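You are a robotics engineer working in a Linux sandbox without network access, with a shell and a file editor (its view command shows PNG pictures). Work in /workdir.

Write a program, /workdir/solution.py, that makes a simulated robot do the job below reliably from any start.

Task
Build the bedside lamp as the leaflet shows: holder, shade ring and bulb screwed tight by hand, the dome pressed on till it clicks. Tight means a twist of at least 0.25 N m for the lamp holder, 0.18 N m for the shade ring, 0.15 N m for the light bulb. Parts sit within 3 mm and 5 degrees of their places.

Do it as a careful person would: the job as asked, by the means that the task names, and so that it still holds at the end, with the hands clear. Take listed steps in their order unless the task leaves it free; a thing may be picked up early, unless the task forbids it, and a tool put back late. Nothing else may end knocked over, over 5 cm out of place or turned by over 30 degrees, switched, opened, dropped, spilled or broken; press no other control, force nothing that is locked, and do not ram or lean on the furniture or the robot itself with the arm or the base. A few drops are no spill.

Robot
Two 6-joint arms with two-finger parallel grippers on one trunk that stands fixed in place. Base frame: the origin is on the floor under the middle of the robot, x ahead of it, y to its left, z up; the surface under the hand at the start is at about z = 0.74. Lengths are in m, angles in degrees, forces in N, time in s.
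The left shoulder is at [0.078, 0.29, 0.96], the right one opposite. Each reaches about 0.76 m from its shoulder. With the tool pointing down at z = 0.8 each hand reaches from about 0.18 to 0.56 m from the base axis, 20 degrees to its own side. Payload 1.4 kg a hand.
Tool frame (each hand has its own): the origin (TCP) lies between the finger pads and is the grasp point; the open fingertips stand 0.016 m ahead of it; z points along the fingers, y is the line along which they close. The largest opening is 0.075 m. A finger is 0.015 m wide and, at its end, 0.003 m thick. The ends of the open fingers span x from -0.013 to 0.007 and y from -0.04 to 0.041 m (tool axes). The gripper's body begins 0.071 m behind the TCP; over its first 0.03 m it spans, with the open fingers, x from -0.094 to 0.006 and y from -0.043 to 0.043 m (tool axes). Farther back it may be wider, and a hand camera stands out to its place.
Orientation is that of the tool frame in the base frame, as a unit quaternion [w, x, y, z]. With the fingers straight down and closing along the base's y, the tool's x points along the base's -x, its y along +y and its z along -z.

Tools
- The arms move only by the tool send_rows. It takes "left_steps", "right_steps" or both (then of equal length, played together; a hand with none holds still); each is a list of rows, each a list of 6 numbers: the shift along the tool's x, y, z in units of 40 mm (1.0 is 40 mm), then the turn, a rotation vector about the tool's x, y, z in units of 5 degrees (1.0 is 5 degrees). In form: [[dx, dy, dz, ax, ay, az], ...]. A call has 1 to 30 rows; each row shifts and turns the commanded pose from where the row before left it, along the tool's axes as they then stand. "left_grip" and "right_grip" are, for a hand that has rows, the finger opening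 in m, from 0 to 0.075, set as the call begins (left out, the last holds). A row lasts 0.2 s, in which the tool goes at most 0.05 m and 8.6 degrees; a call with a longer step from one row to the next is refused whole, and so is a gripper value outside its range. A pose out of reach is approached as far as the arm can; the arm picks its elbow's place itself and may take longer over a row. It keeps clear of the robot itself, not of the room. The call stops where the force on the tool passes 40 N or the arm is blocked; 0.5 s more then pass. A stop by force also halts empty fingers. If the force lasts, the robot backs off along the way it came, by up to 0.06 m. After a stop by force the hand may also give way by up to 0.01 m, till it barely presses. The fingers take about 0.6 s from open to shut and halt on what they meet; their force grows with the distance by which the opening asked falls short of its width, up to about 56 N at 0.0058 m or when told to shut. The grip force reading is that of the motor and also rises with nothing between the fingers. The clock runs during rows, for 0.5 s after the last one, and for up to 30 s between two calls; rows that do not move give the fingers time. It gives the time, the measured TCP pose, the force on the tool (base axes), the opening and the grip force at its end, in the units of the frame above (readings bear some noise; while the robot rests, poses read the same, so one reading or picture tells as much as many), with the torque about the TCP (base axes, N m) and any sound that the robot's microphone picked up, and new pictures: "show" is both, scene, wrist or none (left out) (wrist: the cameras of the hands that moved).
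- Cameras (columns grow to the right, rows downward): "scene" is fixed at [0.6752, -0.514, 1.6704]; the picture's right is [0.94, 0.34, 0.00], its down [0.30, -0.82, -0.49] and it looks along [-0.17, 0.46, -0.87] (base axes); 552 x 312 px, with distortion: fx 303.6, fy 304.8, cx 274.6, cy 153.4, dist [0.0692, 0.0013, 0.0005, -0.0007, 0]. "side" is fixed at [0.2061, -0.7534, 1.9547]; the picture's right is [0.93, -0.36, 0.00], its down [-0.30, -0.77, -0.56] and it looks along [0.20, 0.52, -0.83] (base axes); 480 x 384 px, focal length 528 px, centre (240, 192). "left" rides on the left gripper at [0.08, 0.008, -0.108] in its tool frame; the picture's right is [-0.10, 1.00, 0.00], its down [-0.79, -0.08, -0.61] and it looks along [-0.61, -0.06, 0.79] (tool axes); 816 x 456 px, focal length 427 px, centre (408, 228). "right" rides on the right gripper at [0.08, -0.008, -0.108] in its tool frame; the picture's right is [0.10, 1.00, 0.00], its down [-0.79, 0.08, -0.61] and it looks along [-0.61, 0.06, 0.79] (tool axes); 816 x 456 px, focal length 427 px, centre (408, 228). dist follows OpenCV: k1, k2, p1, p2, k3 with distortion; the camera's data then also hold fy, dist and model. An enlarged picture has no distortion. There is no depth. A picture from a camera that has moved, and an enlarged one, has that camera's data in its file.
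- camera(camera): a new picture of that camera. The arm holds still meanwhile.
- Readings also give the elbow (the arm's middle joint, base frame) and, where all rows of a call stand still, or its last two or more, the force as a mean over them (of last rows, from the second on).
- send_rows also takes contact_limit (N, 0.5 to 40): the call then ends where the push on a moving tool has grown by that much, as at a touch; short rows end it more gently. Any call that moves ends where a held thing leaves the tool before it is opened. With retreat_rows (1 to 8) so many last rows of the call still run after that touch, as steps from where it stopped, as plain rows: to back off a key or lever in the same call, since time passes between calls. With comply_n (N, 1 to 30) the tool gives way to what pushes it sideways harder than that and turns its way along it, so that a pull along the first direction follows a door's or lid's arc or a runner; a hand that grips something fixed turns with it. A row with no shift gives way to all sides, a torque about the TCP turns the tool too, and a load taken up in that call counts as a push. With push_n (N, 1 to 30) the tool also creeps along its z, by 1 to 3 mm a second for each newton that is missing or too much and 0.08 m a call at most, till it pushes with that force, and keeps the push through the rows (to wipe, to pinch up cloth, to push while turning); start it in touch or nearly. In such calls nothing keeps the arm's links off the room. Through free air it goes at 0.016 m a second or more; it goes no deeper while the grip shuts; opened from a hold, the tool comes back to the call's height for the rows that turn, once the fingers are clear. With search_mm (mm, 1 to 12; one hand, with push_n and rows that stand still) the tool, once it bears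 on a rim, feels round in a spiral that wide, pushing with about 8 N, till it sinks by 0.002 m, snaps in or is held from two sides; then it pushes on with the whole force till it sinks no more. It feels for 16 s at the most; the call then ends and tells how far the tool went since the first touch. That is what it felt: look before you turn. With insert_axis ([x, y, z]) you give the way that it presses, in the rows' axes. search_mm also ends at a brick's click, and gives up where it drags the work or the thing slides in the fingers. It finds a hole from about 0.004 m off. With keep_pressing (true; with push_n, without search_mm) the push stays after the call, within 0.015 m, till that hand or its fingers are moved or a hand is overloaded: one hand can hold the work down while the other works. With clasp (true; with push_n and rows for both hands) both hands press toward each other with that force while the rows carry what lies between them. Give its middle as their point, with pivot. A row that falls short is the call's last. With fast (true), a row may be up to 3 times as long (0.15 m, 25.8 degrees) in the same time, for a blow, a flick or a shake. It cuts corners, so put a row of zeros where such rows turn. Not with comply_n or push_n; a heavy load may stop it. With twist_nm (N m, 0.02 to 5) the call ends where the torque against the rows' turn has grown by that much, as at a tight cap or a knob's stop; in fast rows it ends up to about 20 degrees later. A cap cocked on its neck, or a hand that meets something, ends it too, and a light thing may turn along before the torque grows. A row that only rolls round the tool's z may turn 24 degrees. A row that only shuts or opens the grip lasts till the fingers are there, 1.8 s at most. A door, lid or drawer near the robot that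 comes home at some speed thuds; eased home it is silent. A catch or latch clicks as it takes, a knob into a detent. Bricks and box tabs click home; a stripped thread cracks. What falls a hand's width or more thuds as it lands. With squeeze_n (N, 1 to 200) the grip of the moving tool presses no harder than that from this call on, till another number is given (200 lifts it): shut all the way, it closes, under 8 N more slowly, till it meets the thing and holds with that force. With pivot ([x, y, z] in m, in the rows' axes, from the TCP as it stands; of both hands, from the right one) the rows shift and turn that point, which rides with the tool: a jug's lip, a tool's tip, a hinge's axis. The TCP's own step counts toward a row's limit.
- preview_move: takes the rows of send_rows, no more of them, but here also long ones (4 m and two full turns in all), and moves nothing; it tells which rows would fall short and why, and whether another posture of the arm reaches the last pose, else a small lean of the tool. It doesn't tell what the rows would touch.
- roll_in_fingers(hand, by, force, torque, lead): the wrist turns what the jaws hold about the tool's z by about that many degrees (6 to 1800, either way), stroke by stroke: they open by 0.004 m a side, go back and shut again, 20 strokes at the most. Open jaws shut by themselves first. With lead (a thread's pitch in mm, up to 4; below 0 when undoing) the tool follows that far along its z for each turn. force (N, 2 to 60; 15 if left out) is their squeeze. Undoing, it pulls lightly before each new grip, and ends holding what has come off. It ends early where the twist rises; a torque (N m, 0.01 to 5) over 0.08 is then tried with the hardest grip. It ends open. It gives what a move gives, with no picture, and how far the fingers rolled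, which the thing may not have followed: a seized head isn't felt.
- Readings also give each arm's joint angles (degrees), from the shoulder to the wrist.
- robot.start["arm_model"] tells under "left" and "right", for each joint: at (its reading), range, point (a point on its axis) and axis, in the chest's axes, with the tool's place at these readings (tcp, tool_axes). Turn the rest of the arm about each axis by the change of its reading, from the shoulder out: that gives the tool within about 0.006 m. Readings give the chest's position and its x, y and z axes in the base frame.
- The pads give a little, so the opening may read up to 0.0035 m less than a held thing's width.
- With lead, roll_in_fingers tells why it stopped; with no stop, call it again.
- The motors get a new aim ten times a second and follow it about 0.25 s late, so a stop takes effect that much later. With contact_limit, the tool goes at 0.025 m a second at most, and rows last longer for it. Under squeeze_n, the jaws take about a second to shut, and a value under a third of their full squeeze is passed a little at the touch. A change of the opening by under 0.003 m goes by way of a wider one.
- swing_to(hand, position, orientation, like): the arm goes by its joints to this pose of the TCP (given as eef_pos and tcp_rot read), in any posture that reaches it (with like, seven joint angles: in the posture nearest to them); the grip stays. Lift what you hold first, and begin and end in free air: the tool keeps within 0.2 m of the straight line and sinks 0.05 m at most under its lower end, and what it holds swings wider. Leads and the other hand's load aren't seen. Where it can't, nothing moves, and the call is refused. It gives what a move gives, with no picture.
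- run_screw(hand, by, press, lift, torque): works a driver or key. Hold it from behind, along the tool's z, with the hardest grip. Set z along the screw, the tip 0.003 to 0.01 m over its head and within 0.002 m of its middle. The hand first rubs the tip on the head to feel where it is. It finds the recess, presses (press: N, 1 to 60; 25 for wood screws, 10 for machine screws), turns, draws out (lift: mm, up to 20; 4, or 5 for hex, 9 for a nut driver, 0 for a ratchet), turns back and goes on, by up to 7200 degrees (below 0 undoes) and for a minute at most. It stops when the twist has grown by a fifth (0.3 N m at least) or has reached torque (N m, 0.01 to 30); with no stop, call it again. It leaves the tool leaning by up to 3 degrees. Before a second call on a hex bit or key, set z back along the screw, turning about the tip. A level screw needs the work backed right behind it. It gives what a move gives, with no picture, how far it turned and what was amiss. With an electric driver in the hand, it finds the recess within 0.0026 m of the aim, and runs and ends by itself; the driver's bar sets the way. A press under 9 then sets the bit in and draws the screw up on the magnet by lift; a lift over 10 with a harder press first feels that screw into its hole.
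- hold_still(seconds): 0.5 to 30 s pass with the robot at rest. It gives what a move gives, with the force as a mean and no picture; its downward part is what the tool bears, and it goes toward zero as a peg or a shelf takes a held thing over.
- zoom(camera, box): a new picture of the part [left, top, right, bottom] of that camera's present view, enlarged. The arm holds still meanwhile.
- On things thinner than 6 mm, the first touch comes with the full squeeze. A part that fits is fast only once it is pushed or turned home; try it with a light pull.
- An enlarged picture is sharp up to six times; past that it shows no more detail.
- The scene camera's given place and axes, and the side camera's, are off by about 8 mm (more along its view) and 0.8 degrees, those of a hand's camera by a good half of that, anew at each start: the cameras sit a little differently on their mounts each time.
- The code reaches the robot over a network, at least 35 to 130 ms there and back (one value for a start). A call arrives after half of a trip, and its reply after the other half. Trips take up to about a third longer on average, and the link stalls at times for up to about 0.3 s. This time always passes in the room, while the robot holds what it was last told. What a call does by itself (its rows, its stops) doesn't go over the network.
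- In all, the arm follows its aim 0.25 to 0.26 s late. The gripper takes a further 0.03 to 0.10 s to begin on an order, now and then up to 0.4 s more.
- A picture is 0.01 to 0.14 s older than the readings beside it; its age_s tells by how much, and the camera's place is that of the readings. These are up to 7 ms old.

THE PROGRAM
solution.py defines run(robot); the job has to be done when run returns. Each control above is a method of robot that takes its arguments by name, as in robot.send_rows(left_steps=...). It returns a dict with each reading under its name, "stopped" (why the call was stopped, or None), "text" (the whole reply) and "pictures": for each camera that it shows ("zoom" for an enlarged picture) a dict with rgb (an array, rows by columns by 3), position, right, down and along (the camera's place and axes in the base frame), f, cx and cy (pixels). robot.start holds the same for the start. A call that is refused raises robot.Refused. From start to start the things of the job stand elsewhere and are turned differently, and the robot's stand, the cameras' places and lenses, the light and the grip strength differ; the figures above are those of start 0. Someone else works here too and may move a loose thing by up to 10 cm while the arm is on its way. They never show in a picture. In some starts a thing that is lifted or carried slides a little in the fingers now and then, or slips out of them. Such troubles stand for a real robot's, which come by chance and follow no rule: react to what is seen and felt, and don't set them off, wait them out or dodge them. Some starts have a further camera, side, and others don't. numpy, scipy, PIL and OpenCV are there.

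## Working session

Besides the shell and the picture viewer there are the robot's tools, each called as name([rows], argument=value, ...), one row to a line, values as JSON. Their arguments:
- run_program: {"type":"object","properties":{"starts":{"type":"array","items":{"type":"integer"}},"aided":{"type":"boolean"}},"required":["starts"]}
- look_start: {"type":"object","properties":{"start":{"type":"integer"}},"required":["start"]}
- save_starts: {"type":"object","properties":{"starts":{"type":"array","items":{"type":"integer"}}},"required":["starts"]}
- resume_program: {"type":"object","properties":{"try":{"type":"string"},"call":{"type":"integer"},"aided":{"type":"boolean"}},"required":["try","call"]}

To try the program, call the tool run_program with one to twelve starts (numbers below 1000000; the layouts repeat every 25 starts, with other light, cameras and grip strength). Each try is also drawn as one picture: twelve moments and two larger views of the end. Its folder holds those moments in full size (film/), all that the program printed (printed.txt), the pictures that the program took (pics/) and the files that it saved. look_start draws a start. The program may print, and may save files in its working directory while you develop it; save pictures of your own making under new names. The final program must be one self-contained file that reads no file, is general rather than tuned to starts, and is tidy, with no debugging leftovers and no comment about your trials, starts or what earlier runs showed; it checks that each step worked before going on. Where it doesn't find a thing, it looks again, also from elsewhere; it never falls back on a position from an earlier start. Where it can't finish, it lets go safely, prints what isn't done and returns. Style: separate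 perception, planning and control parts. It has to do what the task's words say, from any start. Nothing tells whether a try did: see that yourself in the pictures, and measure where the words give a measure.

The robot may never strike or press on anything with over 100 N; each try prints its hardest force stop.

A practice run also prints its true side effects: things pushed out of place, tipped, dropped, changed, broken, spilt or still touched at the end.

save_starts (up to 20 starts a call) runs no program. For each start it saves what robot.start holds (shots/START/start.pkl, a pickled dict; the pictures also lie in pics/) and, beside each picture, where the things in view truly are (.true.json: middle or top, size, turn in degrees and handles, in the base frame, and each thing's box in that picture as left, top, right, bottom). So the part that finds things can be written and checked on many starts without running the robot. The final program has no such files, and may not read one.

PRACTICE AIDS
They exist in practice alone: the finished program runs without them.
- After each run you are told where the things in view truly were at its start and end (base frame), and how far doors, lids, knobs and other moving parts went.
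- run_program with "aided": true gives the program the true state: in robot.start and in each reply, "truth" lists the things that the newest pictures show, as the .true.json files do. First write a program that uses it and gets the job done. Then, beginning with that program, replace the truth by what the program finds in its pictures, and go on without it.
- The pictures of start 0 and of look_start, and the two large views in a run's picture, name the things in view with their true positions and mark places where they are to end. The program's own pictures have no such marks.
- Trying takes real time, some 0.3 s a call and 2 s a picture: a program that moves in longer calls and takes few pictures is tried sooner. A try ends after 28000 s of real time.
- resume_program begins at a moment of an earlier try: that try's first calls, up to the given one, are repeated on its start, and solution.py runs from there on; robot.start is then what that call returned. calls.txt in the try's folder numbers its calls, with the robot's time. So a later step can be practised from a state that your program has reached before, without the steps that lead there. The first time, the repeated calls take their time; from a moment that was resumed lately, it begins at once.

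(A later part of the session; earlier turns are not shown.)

```bash
cd /workdir; cp solution.py dev/final_v1.py; ls runs | tail -20; ls runs/050_start318; cat runs/050_start318/printed.txt
```

```text
048_start118
048_start119
048_start120
048_start121
048_start122
048_start124
049_start200
049_start201
049_start202
049_start203
049_start204
049_start205
049_start206
049_start207
049_start208
049_start211
050_start301
050_start312
050_start318
050_start323
calls.txt
film
film.png
pics
printed.txt
solution.py
Step 6 (spacer): the left arm was stopped on its way.
The lamp is built.
```

View /workdir/runs/050_start318/film.png

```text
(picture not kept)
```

```bash
cd /workdir; head -5 runs/050_start318/calls.txt | cut -c1-300; grep -n -i "stop\|block" runs/050_start318/calls.txt | cut -c1-260 | head -20; wc -l src/*.py; ls runs/050_start318/pics | wc -l
```

```text
1 5.4 s send_rows
2 9.4 s send_rows
3 9.5 s zoom
4 9.6 s zoom
5 9.8 s zoom
   393 src/a_head.py
   550 src/b_see.py
   343 src/c_plan.py
   255 src/d_move.py
   705 src/e_job.py
  2246 total
416
```

```bash
cd /workdir; cat src/d_move.py
```

```text
# ======================================================================================
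# Control
# ======================================================================================

class Hand:
    """Moves one arm. Each joint stops short of its aim by a friction band, so aims are set that much ahead."""

    BACKLASH = 0.15 * DEG
    STIFFNESS = np.array([80, 80, 80, 20, 10, 10])
    JERKINESS = np.array([0.1, 0.2, 0.25, 0.2, 0.13, 0.1]) * DEG

    def __init__(self, robot, rig):
        self.robot, self.rig, self.side = robot, rig, rig.side
        self.band = np.array([0.4, 1.35, 0.75, 0.92, 0.66, 0.52]) * DEG
        self.lead, self.slack = np.zeros(6), 0.0
        self.held = self.grasp = None
        self.unsure = self.clicked = False
        self.joints = self.aim = rig.chain.measured(robot.start, self.side)
        self.command = rig.chain.pose(self.aim)
        self.note(robot.start)

    @property
    def posture(self):
        return np.array([self.joints, np.concatenate([[self.slack], np.clip((self.aim - self.joints) / self.band, -3, 3)[1:]])])

    @property
    def sag(self):
        """How far a load or a contact holds each joint back, beyond its friction."""
        return self.aim - self.joints - self.lead

    @property
    def pose(self):
        return self.rig.tool(self.posture)

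    @property
    def load(self):
        """What the hand holds, as it lies in the room."""
        return self.held.carried(*self.pose)

    @property
    def body(self):
        return Gripper(self.pose, self.opening, 3 * MM)

    @property
    def grips(self):
        """Whether the fingers stand as far apart as the held part is wide."""
        return self.held is not None and 0.6 * self.grasp.width < self.opening < self.grasp.width + 3 * MM

    @property
    def holds_well(self):
        """Whether the held part still lies about as it was grasped."""
        meant = self.grasp.held(self.held)
        return length(self.held.middle - meant.middle) < 6 * MM and angle_between(self.held.axis, meant.axis) < 12 * DEG

    def note(self, reply):
        joints = self.rig.chain.measured(reply, self.side)
        self.slack = np.clip(self.slack + (joints - self.joints)[0] / self.BACKLASH, -1, 1)
        self.joints, self.reply = joints, reply
        self.opening = reply[self.side + "_finger_gap"]
        self.force, self.torque = np.array(reply[self.side + "_wrist_force"]), np.array(reply[self.side + "_wrist_torque"])

    def rows(self, aims):
        """Rows that lead through the aims. The robot rounds a row to 0.1 mm and 0.01 degrees; the next one makes up for that."""
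        aims = np.vstack([self.aim, aims])
        while True:
            goals, axes = self.rig.chain.pose(aims)
            long = np.flatnonzero((length(np.diff(goals, axis=0)) > 0.045) | (length(turn_vector(inverse(axes[:-1]) @ axes[1:])) > 8 * DEG))
            if not len(long):
                break
            aims = np.insert(aims, long + 1, (aims[long] + aims[long + 1]) / 2, 0)
        (position, rotation), rows = self.command, []
        for goal, wanted in zip(goals[1:], axes[1:]):
            shift, twist = np.round((goal - position) @ rotation, 4), np.round(turn_vector(rotation.T @ wanted) / DEG, 2)
            position, rotation = position + rotation @ shift, rotation @ turn(twist * DEG)
            rows.append([*shift / 0.04, *twist / 5])
        return rows, (position, rotation)

    def send(self, rows, **options):
        if "grip" in options:
            options[self.side + "_grip"] = float(options.pop("grip"))
        reply = self.robot.send_rows(**{self.side + "_steps": np.asarray(rows, float).tolist()}, **options)
        self.note(reply)
        self.clicked |= any(sound in reply["text"] for sound in ("click", "snap"))
        stopped = reply["stopped"] or "out of reach" in reply["text"]
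        if stopped:
            self.aim, self.lead, self.command = self.joints, np.zeros(6), self.rig.chain.pose(self.joints)
            self.unsure = True
        return stopped

    def follow(self, path, rest=2, strain=None, **options):
        """Drives the joints through a list of readings, under a given strain or else the present one. Tells whether it was stopped."""
        path = np.vstack([self.joints, path])
        steps = np.diff(path, axis=0)
        lead, aims = self.lead, [self.joints + self.lead]
        for k, step in enumerate(steps):
            lead = np.where(np.abs(step) > 1e-5, np.sign(step) * self.band, lead)
            if k == 0 and np.abs(lead - self.lead).max() > 0.3 * DEG:
                aims.append(path[0] + 0.85 * lead + 0.15 * self.lead)
            aims.append(path[k + 1] + lead)
        sag = self.sag if strain is None else strain
        stopped = self.play(np.array(aims[1:] + aims[-1:] * rest) + sag, **options)
        if not stopped:
            driven, way = np.abs(steps).max(0) > 1e-5, np.sign(lead)
            excess = (self.aim - self.joints - sag - lead) * way
            turned = driven & (way * self.lead < -0.7 * self.band) & (np.abs(steps).sum(0) < 8 * DEG) & (np.abs(excess) < 0.6 * DEG)
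            self.band = np.clip(self.band + 0.08 * excess * turned, 0.2 * DEG, 1.9 * DEG)
            self.lead = np.where(driven, way * (self.band + 0.4 * np.clip(excess, -0.2 * DEG, 0.2 * DEG)), lead)
        return stopped

    def play(self, aims, **options):
        """Sends the arm's aim through a list of joint angles."""
        rows, command = self.rows(aims)
        for first in range(0, len(rows), 30):
            stopped = self.send(rows[first:first + 30], **options)
            if stopped:
                return stopped
        self.aim, self.command = aims[-1], command
        return None

    def relax(self):
        """Takes back the strain that a load or a contact has built up."""
        self.play(np.linspace(self.aim, self.joints, 4)[1:])
        self.lead = np.clip(self.aim - self.joints, -self.band, self.band)

    def recount(self):
        """In free air there is no strain: if some shows after a stop, the count of the aim is off. Tells whether it was."""
        self.unsure = np.abs(self.sag).max() > (1.2 if self.unsure else 4) * DEG
        if self.unsure:
            self.aim = self.joints + self.lead
            self.command = self.rig.chain.pose(self.aim)
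        return self.unsure

    def readings_for(self, joints):
        """The readings at which the links stand at these play-free angles, coming from where they are."""
        play = self.rig.errors[Rig.PLAY]
        links = np.vstack([self.joints + self.posture[1] * play, joints])
        taken, readings = self.posture[1], []
        for link, step in zip(links[1:], np.diff(links, axis=0)):
            taken = np.where(np.abs(step) > 0.02 * DEG, np.sign(step), taken)
            readings.append(link - taken * play)
        return np.array(readings)

    def travel(self, way, **options):
        """Moves briskly along straight joint-space legs, easing in and out."""
        way = np.vstack([self.joints, way])
        fine = np.vstack([np.linspace(a, b, 20, endpoint=False) for a, b in zip(way, way[1:])] + [way[-1]])
        position, rotation = self.rig.chain.pose(fine)
        shifts, turns = length(np.diff(position, axis=0)), length(turn_vector(inverse(rotation[:-1]) @ rotation[1:]))
        effort = np.concatenate([[0], np.cumsum(np.maximum(shifts / 0.03, turns / (6.5 * DEG)))])
        share = np.linspace(0, 1, int(1.25 * effort[-1]) + 4)[1:]
        marks = effort[-1] * (share - 0.1 * np.sin(2 * np.pi * share))
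        return self.follow(self.readings_for(np.stack([np.interp(marks, effort, column) for column in fine.T], 1)), **options)

    def slide(self, position, rotation=None, pace=6 * MM, **options):
        """Moves the tool along a straight line, a pace per row."""
        here, now = self.pose
        twist = turn_vector((now if rotation is None else rotation) @ now.T)
        share = np.linspace(0, 1, int(max(length(position - here) / pace, length(twist) / (3 * DEG))) + 2)[1:, None]
        joints, room = self.rig.solve(here + share * (position - here), turn(share * twist) @ now, self.joints)
        if room.min() < 0:
            raise Trouble("a pose is out of the %s arm's reach" % self.side)
        return self.follow(self.readings_for(joints), **options)

    def back_off(self):
        self.slide(*standoff(self.rig, *self.pose), rest=3)

    def strain_for(self, force):
        """The strain at which the tool exerts a force."""
        tcp, _, points, axes = self.rig.frames(self.joints)
        return np.cross(axes, tcp - points) @ force / self.STIFFNESS

    def wind(self, grasp, thing, first, last, lead=0.0, push=0.0, rest=0):
        """Turns a grasp about a thing's axis from one spin to another, following a thread of that lead per turn."""
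        spins = np.linspace(first, last, int(abs(last - first) / (7.5 * DEG)) + 2)[1:]
        positions, rotations = grasp.poses(thing, spins)
        joints, room = self.rig.solve(positions + np.outer(spins - first, thing.axis) * lead / (2 * np.pi), rotations)
        if room.min() < 0 or self.follow(self.readings_for(joints), rest, self.strain_for(-push * UP)):
            raise Trouble("the %s hand cannot turn the %s" % (self.side, thing.name))

    def bear_down(self, push):
        """Presses straight down with so much more force."""
        return self.play(np.linspace(self.aim, self.aim + self.strain_for(-push * UP), 4)[[1, 2, 3, 3]])

    def settle(self, position, rotation, across, upright, point=np.zeros(3), along=UP):
        """Nudges a point of the tool to where this pose has it, each time with the joints that promise most.

        across is the miss allowed beside a steep line of direction along, and upright the miss in height.
        """
        weight = np.diag(1 / np.array([across, across, upright] + [1.5 * DEG] * 3))
        weight[:2, 2] = -along[:2] / along[2] / across
        choices = (np.arange(1, 64)[:, None] >> np.arange(6) & 1).astype(float)
        sag = self.sag
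        for _ in range(6):
            here, now = self.pose
            spot = here + now @ point
            miss = weight @ np.concatenate([position + rotation @ point - spot, turn_vector(rotation @ now.T)])
            if max(length(miss[:2]), abs(miss[2]), length(miss[3:])) < 1 or np.abs(self.sag - sag).max() > 1.5 * DEG:
                break
            points, axes = self.rig.frames(self.joints)[2:]
            effect = weight @ np.hstack([np.cross(axes, spot - points), axes]).T
            effects = effect * choices[:, None]
            steps = np.linalg.solve(inverse(effects) @ effects + np.eye(6) / (3 * DEG) ** 2, (miss @ effects)[..., None])[..., 0]
            noise = (length(effect.T) * self.JERKINESS) ** 2 * np.where(steps * self.lead < 0, 2, 1) * choices
            step = steps[(length(miss - steps @ effect.T) ** 2 + noise.sum(1)).argmin()]
            taken = self.posture[1]
            self.follow([self.joints + step - np.where(step != 0, np.sign(step) - taken, 0) * self.rig.errors[Rig.PLAY]], rest=1)

    @property
    def fall(self):
        """How the held part's underside moves for each radian of the shoulder's lowering joint."""
        points, axes = self.rig.frames(self.joints)[2:]
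        return np.cross(axes[1], self.load.position - points[1])

    def sink(self, depth, push=1.0 * DEG):
        """Lowers the held part by the shoulder alone, which keeps it on a known line; the other joints are left to yield.

        It goes on until the part is down that far, or the shoulder's strain has grown by push. Tells whether it got there.
        """
        goal, shoulder = self.load.position[2] - depth, np.eye(6)[1] * -np.sign(depth * self.fall[2])
        sag, lead = self.sag, shoulder * self.band
        aim, self.lead = self.aim + lead - self.lead, lead
        while True:
            left = (self.load.position[2] - goal) * np.sign(depth)
            if left < 0.5 * MM or (aim - self.joints - lead - sag) @ shoulder > push:
                return left < 0.5 * MM
            step = np.clip(left, 2 * MM, 12 * MM)
            if self.play(np.linspace(0.15 * self.aim + 0.85 * aim, aim + shoulder * step / abs(self.fall[2]), int(step / (1.5 * MM)) + 2)):
                return False
            aim = self.aim

    def grip(self, opening, squeeze=200):
        """Moves the fingers, and waits till they are there or have come to rest on something."""
        self.send(np.zeros((1, 6)), grip=opening, squeeze_n=squeeze)
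        for _ in range(4):
            before = self.opening
            if opening and abs(opening - before) < 2 * MM:
                break
            self.send(np.zeros((2, 6)))
            if abs(self.opening - before) < 0.7 * MM:
                break

    def look(self, target=None, magnification=1.8):
        """A picture from the hand camera, enlarged round a target if one is given."""
        if target is None:
            picture = self.robot.camera(camera=self.side)["pictures"][self.side]
        else:
            whole = self.robot.start["pictures"][self.side]
            position, axes = self.rig.camera(self.posture)
            local, size = (target - position) @ axes, np.array(whole["rgb"].shape[1::-1])
            half = np.round(size / magnification / 2)
            middle = np.clip(np.round(local[:2] / local[2] * whole["f"] + size / 2), half, size - half)
            picture = self.robot.zoom(camera=self.side, box=[int(v) for v in (*(middle - half), *(middle + half))])["pictures"]["zoom"]
        return View(picture, self.rig, self.posture, self.opening)
```

```bash
cd /workdir; sed -n 1,420p src/e_job.py
```

```text
# ======================================================================================
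# The job
# ======================================================================================

class Step:
    """One step of the leaflet. Heights are those of the part's underside, in millimetres above the table.

    The part is led in, at its own height tip, over a mouth of the lamp, and is caught once it has sunk by lead_in;
    watch is the elevation from which the other camera sees that. It comes to lie at rest and has to end at seat.
    A part that is screwed has a thread's lead per turn, and the twist (N m) from which on it is tight.
    """

    def __init__(self, number, name, mouth, rest, seat=None, pitches=(30, 40, 20, 46, 10, 0, 49, 52, 58),
                 tip=0, lead_in=3, watch=12, squeeze=20, lead=0, twist=0):
        self.number, self.name, self.pitches, self.watch, self.squeeze, self.twist = number, name, pitches, watch * DEG, squeeze, twist
        self.mouth, self.rest, self.seat, self.tip, self.lead_in, self.lead = np.array([mouth, rest, seat or rest, tip, lead_in, lead]) * MM


STEPS = [Step(1, "cover", 142, 2, pitches=(44, 50, 36, 28, 20, 55), tip=18, lead_in=3.5, watch=8, squeeze=35),
         Step(2, "collar", 142, 36),
         Step(3, "sleeve", 142, 47),
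         Step(4, "bead", 142, 87),
         Step(5, "collar", 142, 111),
         Step(6, "spacer", 142, 122),
         Step(7, "holder", 142, 138, 132, lead_in=2.5, lead=1.5, twist=0.25),
         Step(8, "shade", 175.6, 148, pitches=(20, 35, 5, 46, 52), watch=10, squeeze=45),
         Step(9, "ring", 175.6, 158, 151, lead_in=3.7, watch=24, lead=2, twist=0.18),
         Step(10, "bulb", 175.6, 163, 152, pitches=(30, 40, 20, 50, 10, 58, 66), lead_in=6, watch=24, lead=3.6, twist=0.15),
         Step(11, "dome", 188, 182, 181, pitches=(40, 30, 50, 20, 60), lead_in=1, watch=8, squeeze=45)]
SEATED = 2.5 * MM
LOOK_SHIFTS = np.array([(0, 0, 0), (-0.06, -0.15, 0), (-0.06, 0.15, 0), (0.08, 0, 0)])
DRAG_PULL, DRAG_LIFT = 4.0, 3.5
RUNNING_TWIST = 0.08
TIGHT_MARGIN = 0.1


class Job:
    def __init__(self, robot):
        self.robot = robot
        self.hands = [Hand(robot, Rig(robot.start, side)) for side in SIDES]
        self.calibration = Calibration([hand.rig for hand in self.hands])
        self.loose, self.lamp, self.ground, self.scene_pose = [], [], Ground(), None

    # ---- Knowing where things are ----

    @property
    def bases(self):
        return np.array([hand.rig.base for hand in self.hands])

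    @property
    def carrier(self):
        return next((hand for hand in self.hands if hand.held is not None), None)

    @property
    def clicked(self):
        """Whether a click has been heard since the last part was picked up."""
        return any(hand.clicked for hand in self.hands)

    def finders(self, views):
        """Finders for the places within reach; once the things have been seen, for those not far from where they stood."""
        places = workspace(self.bases, 4 * MM)
        return [Finder(view, places[self.ground.depth(places) > -0.2] if self.lamp else places) for view in views]

    def partner(self, hand):
        return self.hands[hand is self.hands[0]]

    def things(self, *but):
        return [thing for thing in self.loose + self.lamp if thing not in but]

    def missing(self):
        """The names of the things whose places are not known."""
        names = ["foot", "stand"] + [step.name for step in STEPS]
        for thing in self.things() + [hand.held for hand in self.hands if hand.held is not None]:
            names.remove(thing.name)
        return names

    def look(self, hand, target=None):
        view, partner = hand.look(target), self.partner(hand)
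        view.blinds += [partner.body, Limb(partner.rig.frames(partner.joints))] if target is None else [partner.body]
        return view

    def scene_view(self, choice=0):
        """An enlarged picture from the scene camera, with the arms out of its way."""
        whole = self.robot.start["pictures"]["scene"]
        for hand in self.hands:
            self.goto(hand, out_of_sight(hand.rig, whole["position"])[choice])
        size = np.array(whole["rgb"].shape[1::-1])
        corners = grid([0, 0.3075, 0.615], [0, 0.3075, 0.615], [0])[:, :2]
        boxes = [np.concatenate([corner * size, (corner + 0.385) * size]) for corner in corners]
        view = View(mosaic([self.robot.zoom(camera="scene", box=box.astype(int).tolist())["pictures"]["zoom"] for box in boxes]))
        view.position, view.axes = self.scene_pose or (view.position, view.axes)
        view.blinds = [Limb(hand.rig.frames(hand.joints)) for hand in self.hands]
        return view

    def hand_views(self, hand, middle):
        """Pictures of the table round a point, taken by a hand's camera from several sides."""
        views = []
        for joints in survey_postures(hand.rig, middle * [1, 1, 0] + UP * TABLE):
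            if self.space(hand).clearance(joints, OPEN)[0] > 0.025:
                self.goto(hand, joints, grip=OPEN, rest=4)
                views.append(self.look(hand))
        self.park(hand)
        return views

    def survey(self):
        """Finds the things, and learns the errors of the arms and their cameras from them."""
        self.loose = []
        for choice in (0, 2, 4):
            scene = self.scene_view(choice)
            self.loose += find(self.finders([scene]), [[on_table(name)] for name in self.missing()], self.loose)
            log('scene', [t.name for t in self.loose], 'missing', self.missing()); snap(scene, self.loose, 'scene')  #dev
            if len(self.loose) >= 9:
                break
        if len(self.loose) < 4:
            raise Trouble("the parts are not to be seen")
        middle = np.mean([thing.position for thing in self.loose], 0)
        views = [view for hand in self.hands for view in self.hand_views(hand, middle)]
        self.calibrate(views)
        align_view(scene, self.loose)
        self.scene_pose = scene.position, scene.axes
        self.take_stock(views + [scene])

    def calibrate(self, views):
        """Learns the errors of the arms and their cameras, and the things' places, from rough guesses of these."""
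        for hand in self.hands:
            own = [view for view in views if view.rig is hand.rig]
            find_fingers(hand.rig, own)
            for number, view in enumerate(own):
                view.refresh()
                if number < 2:
                    align_view(view, self.loose)
                self.learn(view, [10 * MM, 10 * MM, 4 * MM])
        for sightings in self.calibration.sightings.values():
            sightings.clear()
        for view in views:
            view.refresh()
            self.learn(view, 3 * MM, rounds=0)
        self.calibration.solve(6)

    def learn(self, view, spread=1.5 * MM, rounds=4):
        """Improves the calibration with the loose things that a view shows."""
        for thing in self.loose:
            fit = Fit(view, [thing], spread, self.things(thing))
            if fit.count > 25 and fit.support > 0.58:
                self.calibration.add(thing, fit)
        self.calibration.solve(rounds)
        view.refresh()

    def take_stock(self, views):
        """Forgets the loose things that the views do not bear out, and looks for all that are missing."""
        for view in views:
            view.refresh()
        finders = self.finders(views)
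        log('credit', [(t.name, round(float(credit(finders, t, self.things(t))), 2)) for t in self.loose])  #dev
        self.loose = [thing for thing in self.loose if credit(finders, thing, self.things(thing)) > 0.48]
        self.loose += find(finders, [[on_table(name)] for name in self.missing()], self.things())
        self.loose += find(finders, [lying_poses(name) for name in self.missing() if name in LYING], self.things())
        stands = [thing for thing in self.loose if thing.name == "stand"]
        for thing in list(self.loose):
            if thing.name == "bulb" and any(length(stand.position - thing.position) < 0.015 for stand in stands):
                thing.position[2] = TABLE + 5 * MM
            if thing.name == "foot":
                self.loose.remove(thing)
                self.lamp = [thing.moved(thing.position)]
        if self.things():
            self.ground.extend(self.things(), self.bases)
        log('STOCK missing', self.missing(), stock_errors(self)); [snap(v, self.things(), 'stock') for v in views]  #dev

    def look_round(self, step, middle):
        """Finds out anew where the lamp stands, whether the step's part is on it, and where the other things are."""
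        views = [view for hand in self.hands if hand.held is None for view in self.hand_views(hand, middle)]
        sightings = []
        if self.lamp:
            finders, base = self.finders(views), self.lamp[:2][-1]
            if credit(finders, base, self.things(base)) < 0.55:
                for found in find(finders, [[base.shifted(-base.position * [1, 1, 0])]], []):
                    self.shift_lamp(found.position - base.position)
            for view in views:
                self.place_lamp(view)
            if not self.carrier and (len(self.lamp) > step.number or step.name in self.missing()):
                sightings = [self.sight(view, step) for view in views] + [self.sight_from_side(hand, step) for hand in self.hands]
        views.append(self.scene_view())
        height = agreed_height(sightings)
        self.lamp = self.lamp[:step.number] + ([] if height is None else [self.on_lamp(step.name, height)])
        self.take_stock(views)

    def shift_lamp(self, shift):
        self.lamp = [thing.shifted(shift * [1, 1, 0]) for thing in self.lamp]

    def place_lamp(self, view):
        """Takes the lamp's place from a view, if that shows it well."""
        fit = Fit(view, self.lamp, [4 * MM, 4 * MM, 0.7 * MM], self.loose)
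        log('  lamp', (fit.thing.position - self.lamp[0].position) * 1000, round(fit.support, 2), fit.count)  #dev
        if fit.support > 0.55 and fit.count > 60:
            self.shift_lamp(fit.thing.position - self.lamp[0].position)

    def sight(self, view, step):
        """The height at which the step's part on the lamp suits a view best, and the support for that; None if the view cannot tell."""
        lamp = Fit(view, self.lamp[:step.number], [2 * MM, 2 * MM, 1 * MM], self.loose + [self.on_lamp(step.name, step.seat)])
        best = None
        for height in np.linspace(step.seat, step.mouth, int((step.mouth - step.seat) / 0.016 + 1.5)) if lamp.support > 0.45 else ():
            aside = (1.5 if height > step.mouth - MM else 0.7) * MM
            fit = Fit(view, [Thing(step.name, lamp.thing.at(height))], [aside, aside, 4 * MM], self.loose + lamp.things)
            if fit.count > 30 and (best is None or fit.support > best.support + 0.05):
                best = fit
        log('  height', step.name, best and ((best.thing.position - lamp.thing.at(step.seat)) * 1000, round(best.support, 2), best.count), round(lamp.support, 2), lamp.count); snap(view, lamp.things + ([best.thing] if best else []), step.name + '_seat')  #dev
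        return best and (best.thing.position[2] - lamp.thing.position[2], best.support)

    def sight_from_side(self, watcher, step):
        """The same, as a hand's camera shows it from low down."""
        point = self.on_lamp(step.name, step.seat).middle
        return self.sight(self.look(watcher, point), step) if self.watch(watcher, point, step.watch, np.ones(3)) else None

    def refit(self, view, thing, guess, spread):
        """Finds a known thing near a guess. The foot is fitted together with what it carries."""
        group = self.lamp if thing is self.lamp[0] else [thing]
        riders = [rider.shifted(guess.position - thing.position) for rider in group[1:]]
        fit = Fit(view, [guess] + riders, spread, self.things(*group), 1e-5 if guess.axis[2] > 0.9 else 3 * DEG)
        log('  refit', thing.name, (fit.thing.position - guess.position) * 1000, round(fit.support, 2), fit.count); snap(view, fit.things, thing.name + '_near')  #dev
        if fit.support < 0.45:
            raise Trouble("the %s is not where it was" % thing.name)
        return fit.thing

    def check_grip(self, hand, view, pivot=None):
        """Finds how the held part lies in the fingers."""
        if not hand.grips:
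            raise Trouble("the %s is not in the fingers" % hand.held.name)
        fit = fit_in_hand(view, hand.load, self.lamp, pivot)
        log('  inhand', (fit.thing.within(*hand.pose).middle - hand.held.middle) * 1000, np.cross(hand.held.axis, fit.thing.within(*hand.pose).axis) / DEG, 'sup', round(fit.support, 2), fit.count, 'gap', hand.opening * 1000)  #dev
        if fit.support < 0.4:
            snap(view, [fit.thing], hand.held.name + '_held')  #dev
            raise Trouble("the %s is not seen in the fingers" % hand.held.name)
        hand.held = fit.thing.within(*hand.pose)
        return fit

    # ---- Getting about ----

    def space(self, hand, *but):
        """A hand's room as things are."""
        partner = self.partner(hand)
        return Space(hand.rig, self.things(*but), self.ground.wall, partner.rig.frames(partner.joints))

    def working_space(self, hand, *but):
        """A hand's room while the other is parked. The lamp counts only with its wide parts if it is among those left out."""
        left_out = [thing.cloud for thing in self.lamp if thing in but and thing.name == "shade"]
        rims = [cloud[length((cloud - self.lamp[0].position)[:, :2]) > 0.056] for cloud in left_out]
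        return Space(hand.rig, self.things(*but), np.vstack([self.ground.wall] + rims), self.partner(hand).rig.frames(PARKED))

    def park(self, hand):
        if np.abs(hand.joints - PARKED).max() > 5 * DEG:
            self.goto(hand, PARKED, alone=True)

    def goto(self, hand, joints, alone=False, **options):
        """Travels on a free way; the other arm is parked first if that makes room."""
        partner, opening = self.partner(hand), max(hand.opening, options.get("grip", 0))
        arms_only = Space(hand.rig, [], np.zeros((0, 3)), partner.rig.frames(partner.joints))
        if not alone and partner.held is None and arms_only.clearance(np.linspace(hand.joints, joints, 8), OPEN, table=False).min() < 0.03:
            self.park(partner)
        for _ in range(3):
            if hand.travel(self.space(hand).route(hand.joints, joints, opening, hand.held), **options):
                raise Trouble("the %s arm was stopped on its way" % hand.side)
            if hand.held is not None or not hand.recount():
                return
            log('RECOUNT', hand.side, (hand.joints - joints) / DEG)  #dev

    # ---- Picking up and letting go ----

    def plan_pick(self, hands, things, pitches, step=None):
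        """The hand, thing, grasp and spin that suit the picking and, given a step, the work at the lamp as well; or None."""
        stops, best = step and self.stops(step), None
        ways_up = [(thing, thing) for thing in things] + [(thing, thing.moved(thing.at(thing.shape.height), -thing.axis))
                                                          for thing in things if thing.name in REVERSIBLE and thing.axis[2] < 0.9]
        for hand in hands:
            there = self.working_space(hand, *self.lamp)
            for grasp in grasps_for(things[0].name, pitches):
                later = there.choose(grasp, stops) if step else [0]
                merit = later and later[0] + (0.3 * min(len(there.sweep(grasp, stops)), 20) if step and step.twist else 0)
                for thing, guess in ways_up if later else ():
                    now = self.working_space(hand, thing).choose(grasp, [guess, guess.shifted(UP * 0.04)])
                    if now and (best is None or now[0] + merit > best[0]):
                        best = now[0] + merit, hand, thing, guess, grasp, now[1]
        return best and best[1:]

    def reach_for(self, hand, thing, guess, grasp, spin):
        """Brings the open fingers round a thing. Gives the thing as this hand sees it."""
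        self.goto(hand, hand.rig.solve(*standoff(hand.rig, *grasp.poses(guess, spin)))[0], grip=grasp.opening, rest=3)
        log('REACH', thing.name, hand.side, 'cost', grasp.cost, 'q', hand.joints / DEG, 't', hand.reply['clock'])  #dev
        view, before = self.look(hand), thing.position.copy()
        self.learn(view)
        guess = self.refit(view, thing, guess.shifted(thing.position - before), [4 * MM, 4 * MM, 2 * MM])
        position, rotation = grasp.poses(guess, spin)
        hand.slide(position + retreat(rotation) * 10 * MM + UP * 2 * MM, rotation, rest=3)
        return self.close_in(hand, thing, guess, grasp, spin)

    def close_in(self, hand, thing, guess, grasp, spin):
        """Looks at a thing from just off the grasp, and moves into the grasp."""
        seen = self.refit(self.look(hand), thing, guess, 2 * MM)
        position, rotation = grasp.poses(seen, spin)
        if length(position - hand.pose[0]) > 4 * MM:
            hand.slide(position + UP * MM, rotation, pace=3 * MM)
        hand.settle(position, rotation, across=1.2 * MM, upright=1 * MM)
        log('  at', (hand.pose[0] - position) * 1000, short(hand))  #dev
        return seen

    def take(self, hand, thing, grasp, squeeze):
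        """Shuts the fingers on a thing that they stand round."""
        hand.grip(0, squeeze)
        hand.held, hand.grasp = thing.within(*hand.pose), grasp
        hand.held.position[1] = grasp.held(thing).position[1]
        if not hand.grips:
            log('  gap', short(hand))  #dev
            self.release(hand)
            raise Trouble("the fingers missed the %s" % thing.name)

    def pick(self, step):
        """Picks up the step's part. If it cannot go straight to the lamp, or slides in the fingers, it is laid down and taken anew."""
        for _ in range(4):
            things = [thing for thing in self.loose if thing.name == step.name]
            plan = things and self.plan_pick(self.hands, things, step.pitches, step)
            if plan:
                hand = self.lift(*plan, step.squeeze)
                if hand.holds_well:
                    return hand
                log('SLID', step.name)  #dev
                self.put_down(hand)
            elif not things or not self.move_aside(things):
                break
        raise Trouble("no %s is found that a hand can take" % step.name)

    def move_aside(self, things, avoid=()):
        """Moves one of some things of a kind to a free and handy spot. Tells whether a hand could take one."""
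        hands = [hand for hand in self.hands if len(free_places(things[0], [*self.things(), *avoid], self.ground, hand.rig.base)) > 1]
        plan = self.plan_pick(hands, things, (30, 40, 20, 46, 10, 49, 52, -20, -30, -40, 80, -80, 100, -100))
        if plan:
            self.put_down(self.lift(*plan, 30), avoid)
        return bool(plan)

    def lift(self, hand, thing, guess, grasp, spin, squeeze):
        seen = self.reach_for(hand, thing, guess, grasp, spin)
        hand.clicked = self.partner(hand).clicked = False
        self.take(hand, seen, grasp, squeeze)
        self.loose.remove(thing)
        position, rotation = hand.pose
        for _ in range(2):
            hand.slide(position + UP * 0.035, rotation, rest=3)
            if hand.pose[0][2] > position[2] + 0.03:
                break
        log('  up', (hand.pose[0] - position) * 1000, 'strain', hand.sag / DEG, short(hand))  #dev
        self.check_grip(hand, self.look(hand))
        return hand

    def release(self, hand):
        hand.relax()
        hand.grip(hand.grasp.opening)
        hand.held = None

    def let_go(self, hand):
        self.release(hand)
        hand.back_off()

    def put_down(self, hand, avoid=()):
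        """Sets the held part on a free spot of the table: upright if it can, or else lying so that it can be taken from its top."""
        grasp, space, name = Grasp.of(hand.held, hand.grasp.width), self.working_space(hand), hand.held.name
        for place in free_places(hand.load, [*self.things(), *avoid], self.ground, hand.rig.base)[:30]:
            options = []
            for model in [on_table(name)] + lying_poses(name):
                stops = [model.shifted(place + UP * 0.04), model.shifted(place)]
                now = space.choose(grasp, stops)
                again = now and ([np.inf] if model.axis[2] > 0.9 else space.choose(grasps_for(name, [58])[0], stops))
                options += [(now[0] + again[0], stops[1], *now[1:])] if again else []
            if options:
                _, thing, spin, joints = max(options, key=lambda option: option[0])
                self.goto(hand, joints[0], rest=3)
                for height in (8 * MM, 0):
                    hand.slide(*grasp.poses(thing.shifted(UP * height), spin), pace=4 * MM)
                self.let_go(hand)
                self.loose.append(thing)
                return
        raise Trouble("there is no room to put the %s down" % name)

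    # ---- Sliding the foot to where both arms reach it ----

    def bring_near(self, last_chance):
        """Drags the foot as near as the things allow. At the last chance to do so, things that hem it in are moved aside."""
        for _ in range(7):
            foot = self.lamp[0]
            plan = self.plan_drag(dragging_way(foot, self.loose, self.ground, self.bases))
            if plan:
                self.drag(*plan)
                continue
            if not last_chance or length((self.bases - foot.position)[:, :2]).min() < 0.52:
                return
            ways = {thing: dragging_way(foot, [other for other in self.loose if other is not thing], self.ground, self.bases)
                    for thing in self.loose if thing.name in PINCHES}
            hindrances = sorted((thing for thing in ways if len(ways[thing])), key=lambda thing: awkwardness(ways[thing], self.bases)[-1])
            if not any(self.move_aside([thing], [Thing("cover", place) for place in ways[thing]]) for thing in hindrances):
                return

    def plan_drag(self, way):
        """The hand, grasp and spin that serve for the longest first stretch of a way, and that stretch."""
        while len(way) > 2:
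            stops, best = [self.lamp[0].moved(place) for place in np.vstack([way[:-1:3], way[-1]])], None
            for hand in self.hands:
                space = self.working_space(hand, *self.lamp)
                for grasp in grasps_for("foot", (35, 45, 25, 53, 60, 66)):
                    choice = space.choose(grasp, stops)
                    if choice and (best is None or choice[0] > best[0]):
                        best = choice[0], hand, grasp, choice[1], way
            if best:
                return best[1:]
            way = way[:int(0.7 * len(way))]
        return None

    def drag(self, hand, grasp, spin, way):
        log('DRAG', hand.side, way[0] * 1000, way[-1] * 1000, len(way))  #dev
        self.park(self.partner(hand))
        self.take(hand, self.reach_for(hand, self.lamp[0], self.lamp[0], grasp, spin), grasp, 45)
        (position, rotation), start = hand.pose, hand.load.at(0.06)
```

```bash
cd /workdir; sed -n 420,710p src/e_job.py
```

```text
        (position, rotation), start = hand.pose, hand.load.at(0.06)
        pulls = np.vstack([np.zeros(3), DRAG_PULL * unit(np.gradient(way, axis=0)[1:]) + DRAG_LIFT * UP])
        for place, change in zip(way[1:], np.diff(pulls, axis=0)):
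            strain = hand.sag + hand.strain_for(change)
            stopped = hand.slide(position + (place - start) * [1, 1, 0], rotation, pace=5 * MM, rest=1, strain=strain)
            self.shift_lamp(hand.load.at(0.06) - self.lamp[0].position)
            log('  dragged', (self.lamp[0].position - place) * 1000, (hand.pose[0] - position)[2] * 1000, hand.load.axis[:2] / DEG, hand.sag / DEG, short(hand), TT(self, 'foot'))  #dev
            if stopped or not hand.grips:
                raise Trouble("the foot did not follow the hand")
        self.let_go(hand)
        self.place_lamp(self.look(hand))
        log('  foot', self.lamp[0].position * 1000, TT(self, 'foot'))  #dev

    # ---- Putting a part on the lamp ----

    def on_lamp(self, name, height):
        return Thing(name, self.lamp[0].at(height))

    def stops(self, step):
        """The part above the lamp, at its mouth, and as far down as it is carried."""
        top, entry = max(thing.at(thing.shape.height)[2] for thing in self.lamp[:step.number]) - TABLE, step.mouth - step.tip
        return [self.on_lamp(step.name, height) for height in (top + 0.015, entry, max(step.rest, entry - 0.08))]

    def upright_pose(self, hand, point, height):
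        """The tool's pose that stands the held part upright, with its own height at a point."""
        rotation = turn_onto(hand.load.axis, UP) @ hand.pose[1]
        return point - rotation @ hand.held.at(height), rotation

    def measure(self, hand, step, mouth, watcher):
        """Lets one hand's camera tell where the lamp's mouth is from the held part."""
        if watcher is hand:
            view = self.look(hand)
            part = self.check_grip(hand, view, step.tip)
        else:
            view = self.look(watcher, (mouth.point - UP * 0.06 + hand.load.middle) / 2)
            part = Fit(view, [hand.load], 2.5 * MM, self.things(), 1 * DEG, step.tip)
        tip = hand.load.at(step.tip)
        shift = part.point + mouth.point - tip - self.lamp[0].at(step.mouth)
        spread = np.sqrt(np.diag(mouth.covariance)) + 0.7 * MM
        lamp = Fit(view, [thing.shifted(shift) for thing in self.lamp], spread, self.loose + [part.thing], 0.6 * DEG, step.mouth)
        if min(part.support, lamp.support) > 0.45 and lamp.count > 20:
            mouth.sight(tip, part, lamp)
        log('    view', 'own' if watcher is hand else 'obs', (part.point - lamp.point) * 1000, 'sup', round(part.support, 2), part.count, round(lamp.support, 2), lamp.count, 'tilt', part.thing.axis[:2] / DEG, '=>', (tip - mouth.point) * 1000, '+-', np.sqrt(np.diag(mouth.covariance)) * 1000, 'true', true_offset(self, step))  #dev
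        snap(view, [part.thing] + lamp.things, step.name + ('_own' if watcher is hand else '_obs'))  #dev

    def watch(self, watcher, point, elevation, doubt):
        """Moves a hand's camera to where it sees a point from low down. Tells whether there is such a place."""
        post = self.space(watcher).lookout(point, elevation, doubt, self.loose, watcher.joints)
        if post is not None:
            self.goto(watcher, post, alone=True, grip=OPEN, rest=3)
        return post is not None

    def gauge(self, hand, step, mouth, posted=True):
        """Measures with both cameras, moving the watching one if need be, until the mouth's place is sure."""
        watcher = self.partner(hand)
        self.measure(hand, step, mouth, hand)
        for attempt in range(4):
            if (attempt or not posted) and not self.watch(watcher, mouth.point, step.watch, mouth.doubt):
                log('NO POST')  #dev
                break
            self.measure(hand, step, mouth, watcher)
            if length(mouth.doubt) < 0.45 * MM:
                return
        if length(mouth.doubt) > 1.5 * MM:
            raise Trouble("the lamp is not seen under the %s" % step.name)

    def lead_in(self, hand, step):
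        """Carries the held part over the lamp and lets it into its mouth.

        Gives the mouth's place as this arm has it and, for a screwed part, the spins of a first stroke.
        """
        grasp, stops, space = Grasp.of(hand.held, hand.grasp.width), self.stops(step), self.working_space(hand, *self.lamp)
        spins = space.sweep(grasp, stops) if step.twist else None
        choice = space.choose(grasp, stops, spins[:2] if step.twist else None)
        if choice is None:
            raise Trouble("the %s cannot be brought to the lamp" % step.name)
        self.goto(hand, choice[2][0], rest=3)
        log('MATE', step.name, choice[2][1] / DEG)  #dev
        mouth = Estimate(self.lamp[0].at(step.mouth), 3 * MM)
        self.gauge(hand, step, mouth, posted=False)
        for tolerance in np.array([1.1, 0.9, 0.8, 0.8, 0.8]) * MM:
            for _ in range(6):
                offset, line = hand.load.at(step.tip) - mouth.point, hand.fall / hand.fall[2]
                upright = hand.load.axis[2] > np.cos(2.2 * DEG)
                if upright and length(offset - line * offset[2]) < tolerance and 0.5 * MM < offset[2] < 9 * MM:
                    break
                before = hand.pose[0]
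                position, rotation = self.upright_pose(hand, mouth.point + line * np.clip(offset[2], 4 * MM, 6 * MM), step.tip)
                if length(position - before) > 6 * MM:
                    hand.slide(position, rotation)
                hand.settle(position, rotation, 0.73 * tolerance, 2.5 * MM, hand.held.at(step.tip), line)
                log('  settled', short(hand))  #dev
                mouth.blur(0.15 * MM + 0.02 * length(hand.pose[0] - before))
                self.gauge(hand, step, mouth)
            hand.sink(offset[2] + step.lead_in + 2 * MM)
            log('  sunk', (hand.load.at(step.tip) - mouth.point) * 1000, short(hand))  #dev
            mouth.blur(0.25 * MM)
            self.gauge(hand, step, mouth)
            if mouth.point[2] - hand.load.at(step.tip)[2] > step.lead_in - 0.5 * MM:
                return mouth.point, spins
            hand.sink(-12 * MM)
            mouth.blur(1.5 * MM)
            self.gauge(hand, step, mouth)
        raise Trouble("the %s did not go on" % step.name)

    def lower(self, hand, step, mouth):
        """Lets the held part down along the lamp's axis to where it rests, or as far as the stem leaves the hand room."""
        lowest = max(step.rest + (-1 if step.twist else 1) * MM, step.mouth - deepest(hand.held, 5 * MM))
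        goal = mouth + UP * (lowest - step.mouth)
        for point in np.linspace(hand.load.position, goal, int(length(goal - hand.load.position) / 0.03) + 2)[1:]:
            stopped = hand.slide(*self.upright_pose(hand, point * UP + goal * [1, 1, 0], 0), pace=4 * MM)
            log('  down', (hand.load.position - point) * 1000, short(hand), TT(self, step.name))  #dev
            if stopped or hand.load.position[2] > point[2] + 12 * MM:
                self.take_off(hand, mouth)
                raise Trouble("the %s sticks" % step.name)
        log('  drop', (lowest - step.rest) * 1000)  #dev

    def take_off(self, hand, mouth):
        """Lifts the held part off the lamp."""
        hand.relax()
        hand.slide(*self.upright_pose(hand, mouth + UP * 8 * MM, 0), pace=4 * MM)
        self.lamp.pop()

    def regrasp(self, step):
        """Takes hold of the part on the lamp. Gives the hand and, for a screwed part, the spins that it can go through."""
        part, best = self.lamp[-1], None
        stops = [part, self.on_lamp(step.name, max(step.seat, step.mouth - 0.08))]
        for hand in self.hands:
            space = self.working_space(hand, *self.lamp)
            for grasp in grasps_for(step.name, step.pitches):
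                spins = space.sweep(grasp, stops) if step.twist else []
                choice = space.choose(grasp, stops, spins[:2] if step.twist else None)
                if choice and (len(spins) > 4 or not step.twist) and (best is None or choice[0] + 0.3 * len(spins) > best[0]):
                    best = choice[0] + 0.3 * len(spins), hand, grasp, choice[1], spins
        if best is None:
            raise Trouble("no hand can take hold of the %s on the lamp" % step.name)
        _, hand, grasp, spin, spins = best
        self.park(self.partner(hand))
        self.lamp[-1] = self.reach_for(hand, part, part, grasp, spin)
        self.take(hand, self.lamp[-1], grasp, step.squeeze)
        return hand, spins

    def stroke(self, hand, step, spins, goal, push=0.0):
        """Turns the held part clockwise through the spins; it ends early if the twist passes a goal twice running or the hand strays.

        Gives the spin reached and the twist that lasted.
        """
        grasp, twists = Grasp.of(hand.held, hand.grasp.width), [0.0, 0.0]
        spin = spins[0] + wrap(bearing(np.cross(hand.pose[1][:, 1], UP)) - spins[0])
        while spin > spins[-1] + DEG and min(twists[-2:]) < goal:
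            if push or twists[-1] > 0.6 * goal:
                angle = np.clip((goal - twists[-1]) * 30, 3, 5) * DEG
            else:
                angle = (16 if self.lamp[-1].position[2] > TABLE + step.seat + 1.5 * MM else 9) * DEG
            angle = min(angle, spin - spins[-1])
            hand.wind(grasp, self.lamp[-1].shifted(-UP * 1.5 * MM), spin, spin - angle, step.lead, push)
            self.lamp[-1] = self.lamp[-1].shifted(-UP * step.lead * angle / (2 * np.pi))
            spin -= angle
            twists.append(hand.torque[2] - RUNNING_TWIST)
            if push or twists[-1] > 0.06: log('    tw %.0f %.2f' % (spin / DEG, twists[-1]), (hand.load.position - self.lamp[-1].position) * 1000, hand.sag / DEG, short(hand), TT(self, 'foot', step.name)); kd(hand)  #dev
            if length((hand.load.position - self.lamp[-1].position)[:2]) > 16 * MM:
                log('!! off axis')  #dev
                break
        log('  stroke %.0f z %.1f' % ((spins[0] - spin) / DEG, (self.lamp[-1].position[2] - TABLE) * 1000), *['%.0f' % (t * 100) for t in twists[2:]], (hand.load.position - self.lamp[-1].position) * 1000, 't', hand.reply['clock'], TT(self, step.name))  #dev
        return spin, max(np.minimum(twists[1:], twists[:-1]))

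    def screw(self, step, seated):
        """Screws the part on the lamp down, stroke by stroke, and pulls it tight with a fresh grip, pressing the foot on the table."""
        hand, spins = self.regrasp(step)
        grasp, turned = hand.grasp, 0.0
        while turned < 2 * np.pi * ((step.rest - step.seat) / step.lead + 3):
            goal = step.twist + TIGHT_MARGIN if seated else 0.1
            spin, twist = self.stroke(hand, step, spins[:12] if seated else spins, goal, 8.0 if seated else 0.0)
            if twist > step.twist + (0.05 if seated else TIGHT_MARGIN):
                return hand
            turned += 2 * np.pi if seated and twist > 0.1 else spins[0] - spin
            if twist > 0.1 and not seated:
                spins = spins[max(len(spins) // 2 - 5, 0):]
            seated = twist > 0.1
            self.release(hand)
            hand.wind(grasp, self.lamp[-1], spin, spins[0], rest=3)
            self.lamp[-1] = self.close_in(hand, self.lamp[-1], self.lamp[-1], grasp, spins[0])
            self.take(hand, self.lamp[-1], grasp, step.squeeze)
        raise Trouble("the %s does not come tight" % step.name)

    def press(self, hand, step):
        """Presses the held part straight down, harder and harder, till it clicks."""
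        for _ in range(12):
            if self.clicked or hand.bear_down(3):
                break
            log('  press', hand.load.position * 1000, hand.load.axis[:2] / DEG, hand.sag / DEG, short(hand), TT(self, 'foot', 'shade', step.name)); kd(hand)  #dev
        log('  pressed', hand.clicked, hand.load.position * 1000, short(hand), TT(self, 'foot', 'shade', step.name))  #dev
        if not self.clicked:
            raise Trouble("the %s did not click" % step.name)

    def check_seat(self, hand, step):
        """Looks whether the part sits at its place; if the first look leaves a doubt, the other hand looks from low down."""
        self.lamp[-1] = self.on_lamp(step.name, step.seat)
        view = self.look(hand)
        self.place_lamp(view)
        height = agreed_height([self.sight(view, step)])
        if height is None or abs(height - step.seat) > 0.7 * SEATED:
            height = agreed_height([self.sight_from_side(self.partner(hand), step)]) or height
        log('SEAT', step.name, height and (height - step.seat) * 1000, 't', hand.reply['clock'], TT(self, 'foot', step.name))  #dev
        if height is None or abs(height - step.seat) > SEATED:
            raise Trouble("the %s is not seen at its place" % step.name)

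    # ---- The steps ----

    def perform(self, step):
        if not self.lamp:
            raise Trouble("the foot is not to be found")
        if step.twist and len(self.lamp) > step.number and self.lamp[-1].position[2] > TABLE + step.rest + 2 * SEATED:
            self.take_off(self.regrasp(step)[0], self.lamp[-1].position * [1, 1, 0] + UP * (TABLE + step.mouth))
        if len(self.lamp) == step.number:
            if step.number <= 3 and not self.carrier:
                self.bring_near(last_chance=step.number == 3)
            hand = self.carrier or self.pick(step)
            mouth, spins = self.lead_in(hand, step)
            self.lamp.append(Thing(step.name, mouth + UP * (step.rest - step.mouth)))
        elif step.twist:
            hand = None
        elif (step.rest == step.seat or self.clicked) and abs(self.lamp[-1].position[2] - TABLE - step.seat) < SEATED:
            self.lamp[-1] = self.on_lamp(step.name, step.seat)
            return
        else:
            hand = self.regrasp(step)[0]
            mouth = self.lamp[-1].position * [1, 1, 0] + UP * (TABLE + step.mouth)
        if hand:
            self.lower(hand, step, mouth)
        if step.twist:
            seated = False
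            if hand:
                self.park(self.partner(hand))
                seated = self.stroke(hand, step, spins, 0.1)[1] > 0.1
                self.let_go(hand)
            hand = self.screw(step, seated)
        elif step.rest > step.seat:
            self.press(hand, step)
        self.let_go(hand)
        self.check_seat(hand, step)

    def free_hands(self, step, keep):
        """Gets the hands clear of everything. A part that is not yet on the lamp is kept in hand, or else put down."""
        for hand in self.hands:
            hand.grip(0 if hand.held is not None else min(hand.opening, OPEN), step.squeeze)
            if hand.grips and hand.held.name != "foot" and len(self.lamp) == step.number:
                hand.slide(hand.pose[0] + UP * 0.025)
            else:
                if hand.held is not None:
                    self.release(hand)
                if self.space(hand).clearance(hand.joints, hand.opening)[0] < 0.02:
                    hand.back_off()
        for hand in sorted(self.hands, key=lambda hand: hand.held is not None):
            if hand.held is not None and not (keep and hand.holds_well):
                self.put_down(hand)
            self.park(hand)

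    def build(self):
        """Goes through the steps. Gives those that are not done."""
        for step in STEPS:
            for attempt in range(5):
                try:
                    if not self.scene_pose:
                        self.survey()
                    elif attempt:
                        self.free_hands(step, keep=attempt % 2)
                        self.look_round(step, self.ground.middle + LOOK_SHIFTS[attempt - 1])
                    self.perform(step)
                    break
                except (Trouble, self.robot.Refused) as trouble:
                    print("Step %d (%s): %s." % (step.number, step.name, trouble))
                    on_trouble(self, step, trouble)  #dev
            else:
                return STEPS[step.number - 1:]
        return []


def run(robot):
    job = Job(robot)
    undone = job.build()
    try:
        job.free_hands((undone or STEPS[-1:])[0], keep=False)
    except (Trouble, robot.Refused) as trouble:
        print("The hands are not clear: %s." % trouble)
    print("Not done: " + ", ".join(step.name for step in undone) + "." if undone else "The lamp is built.")
```

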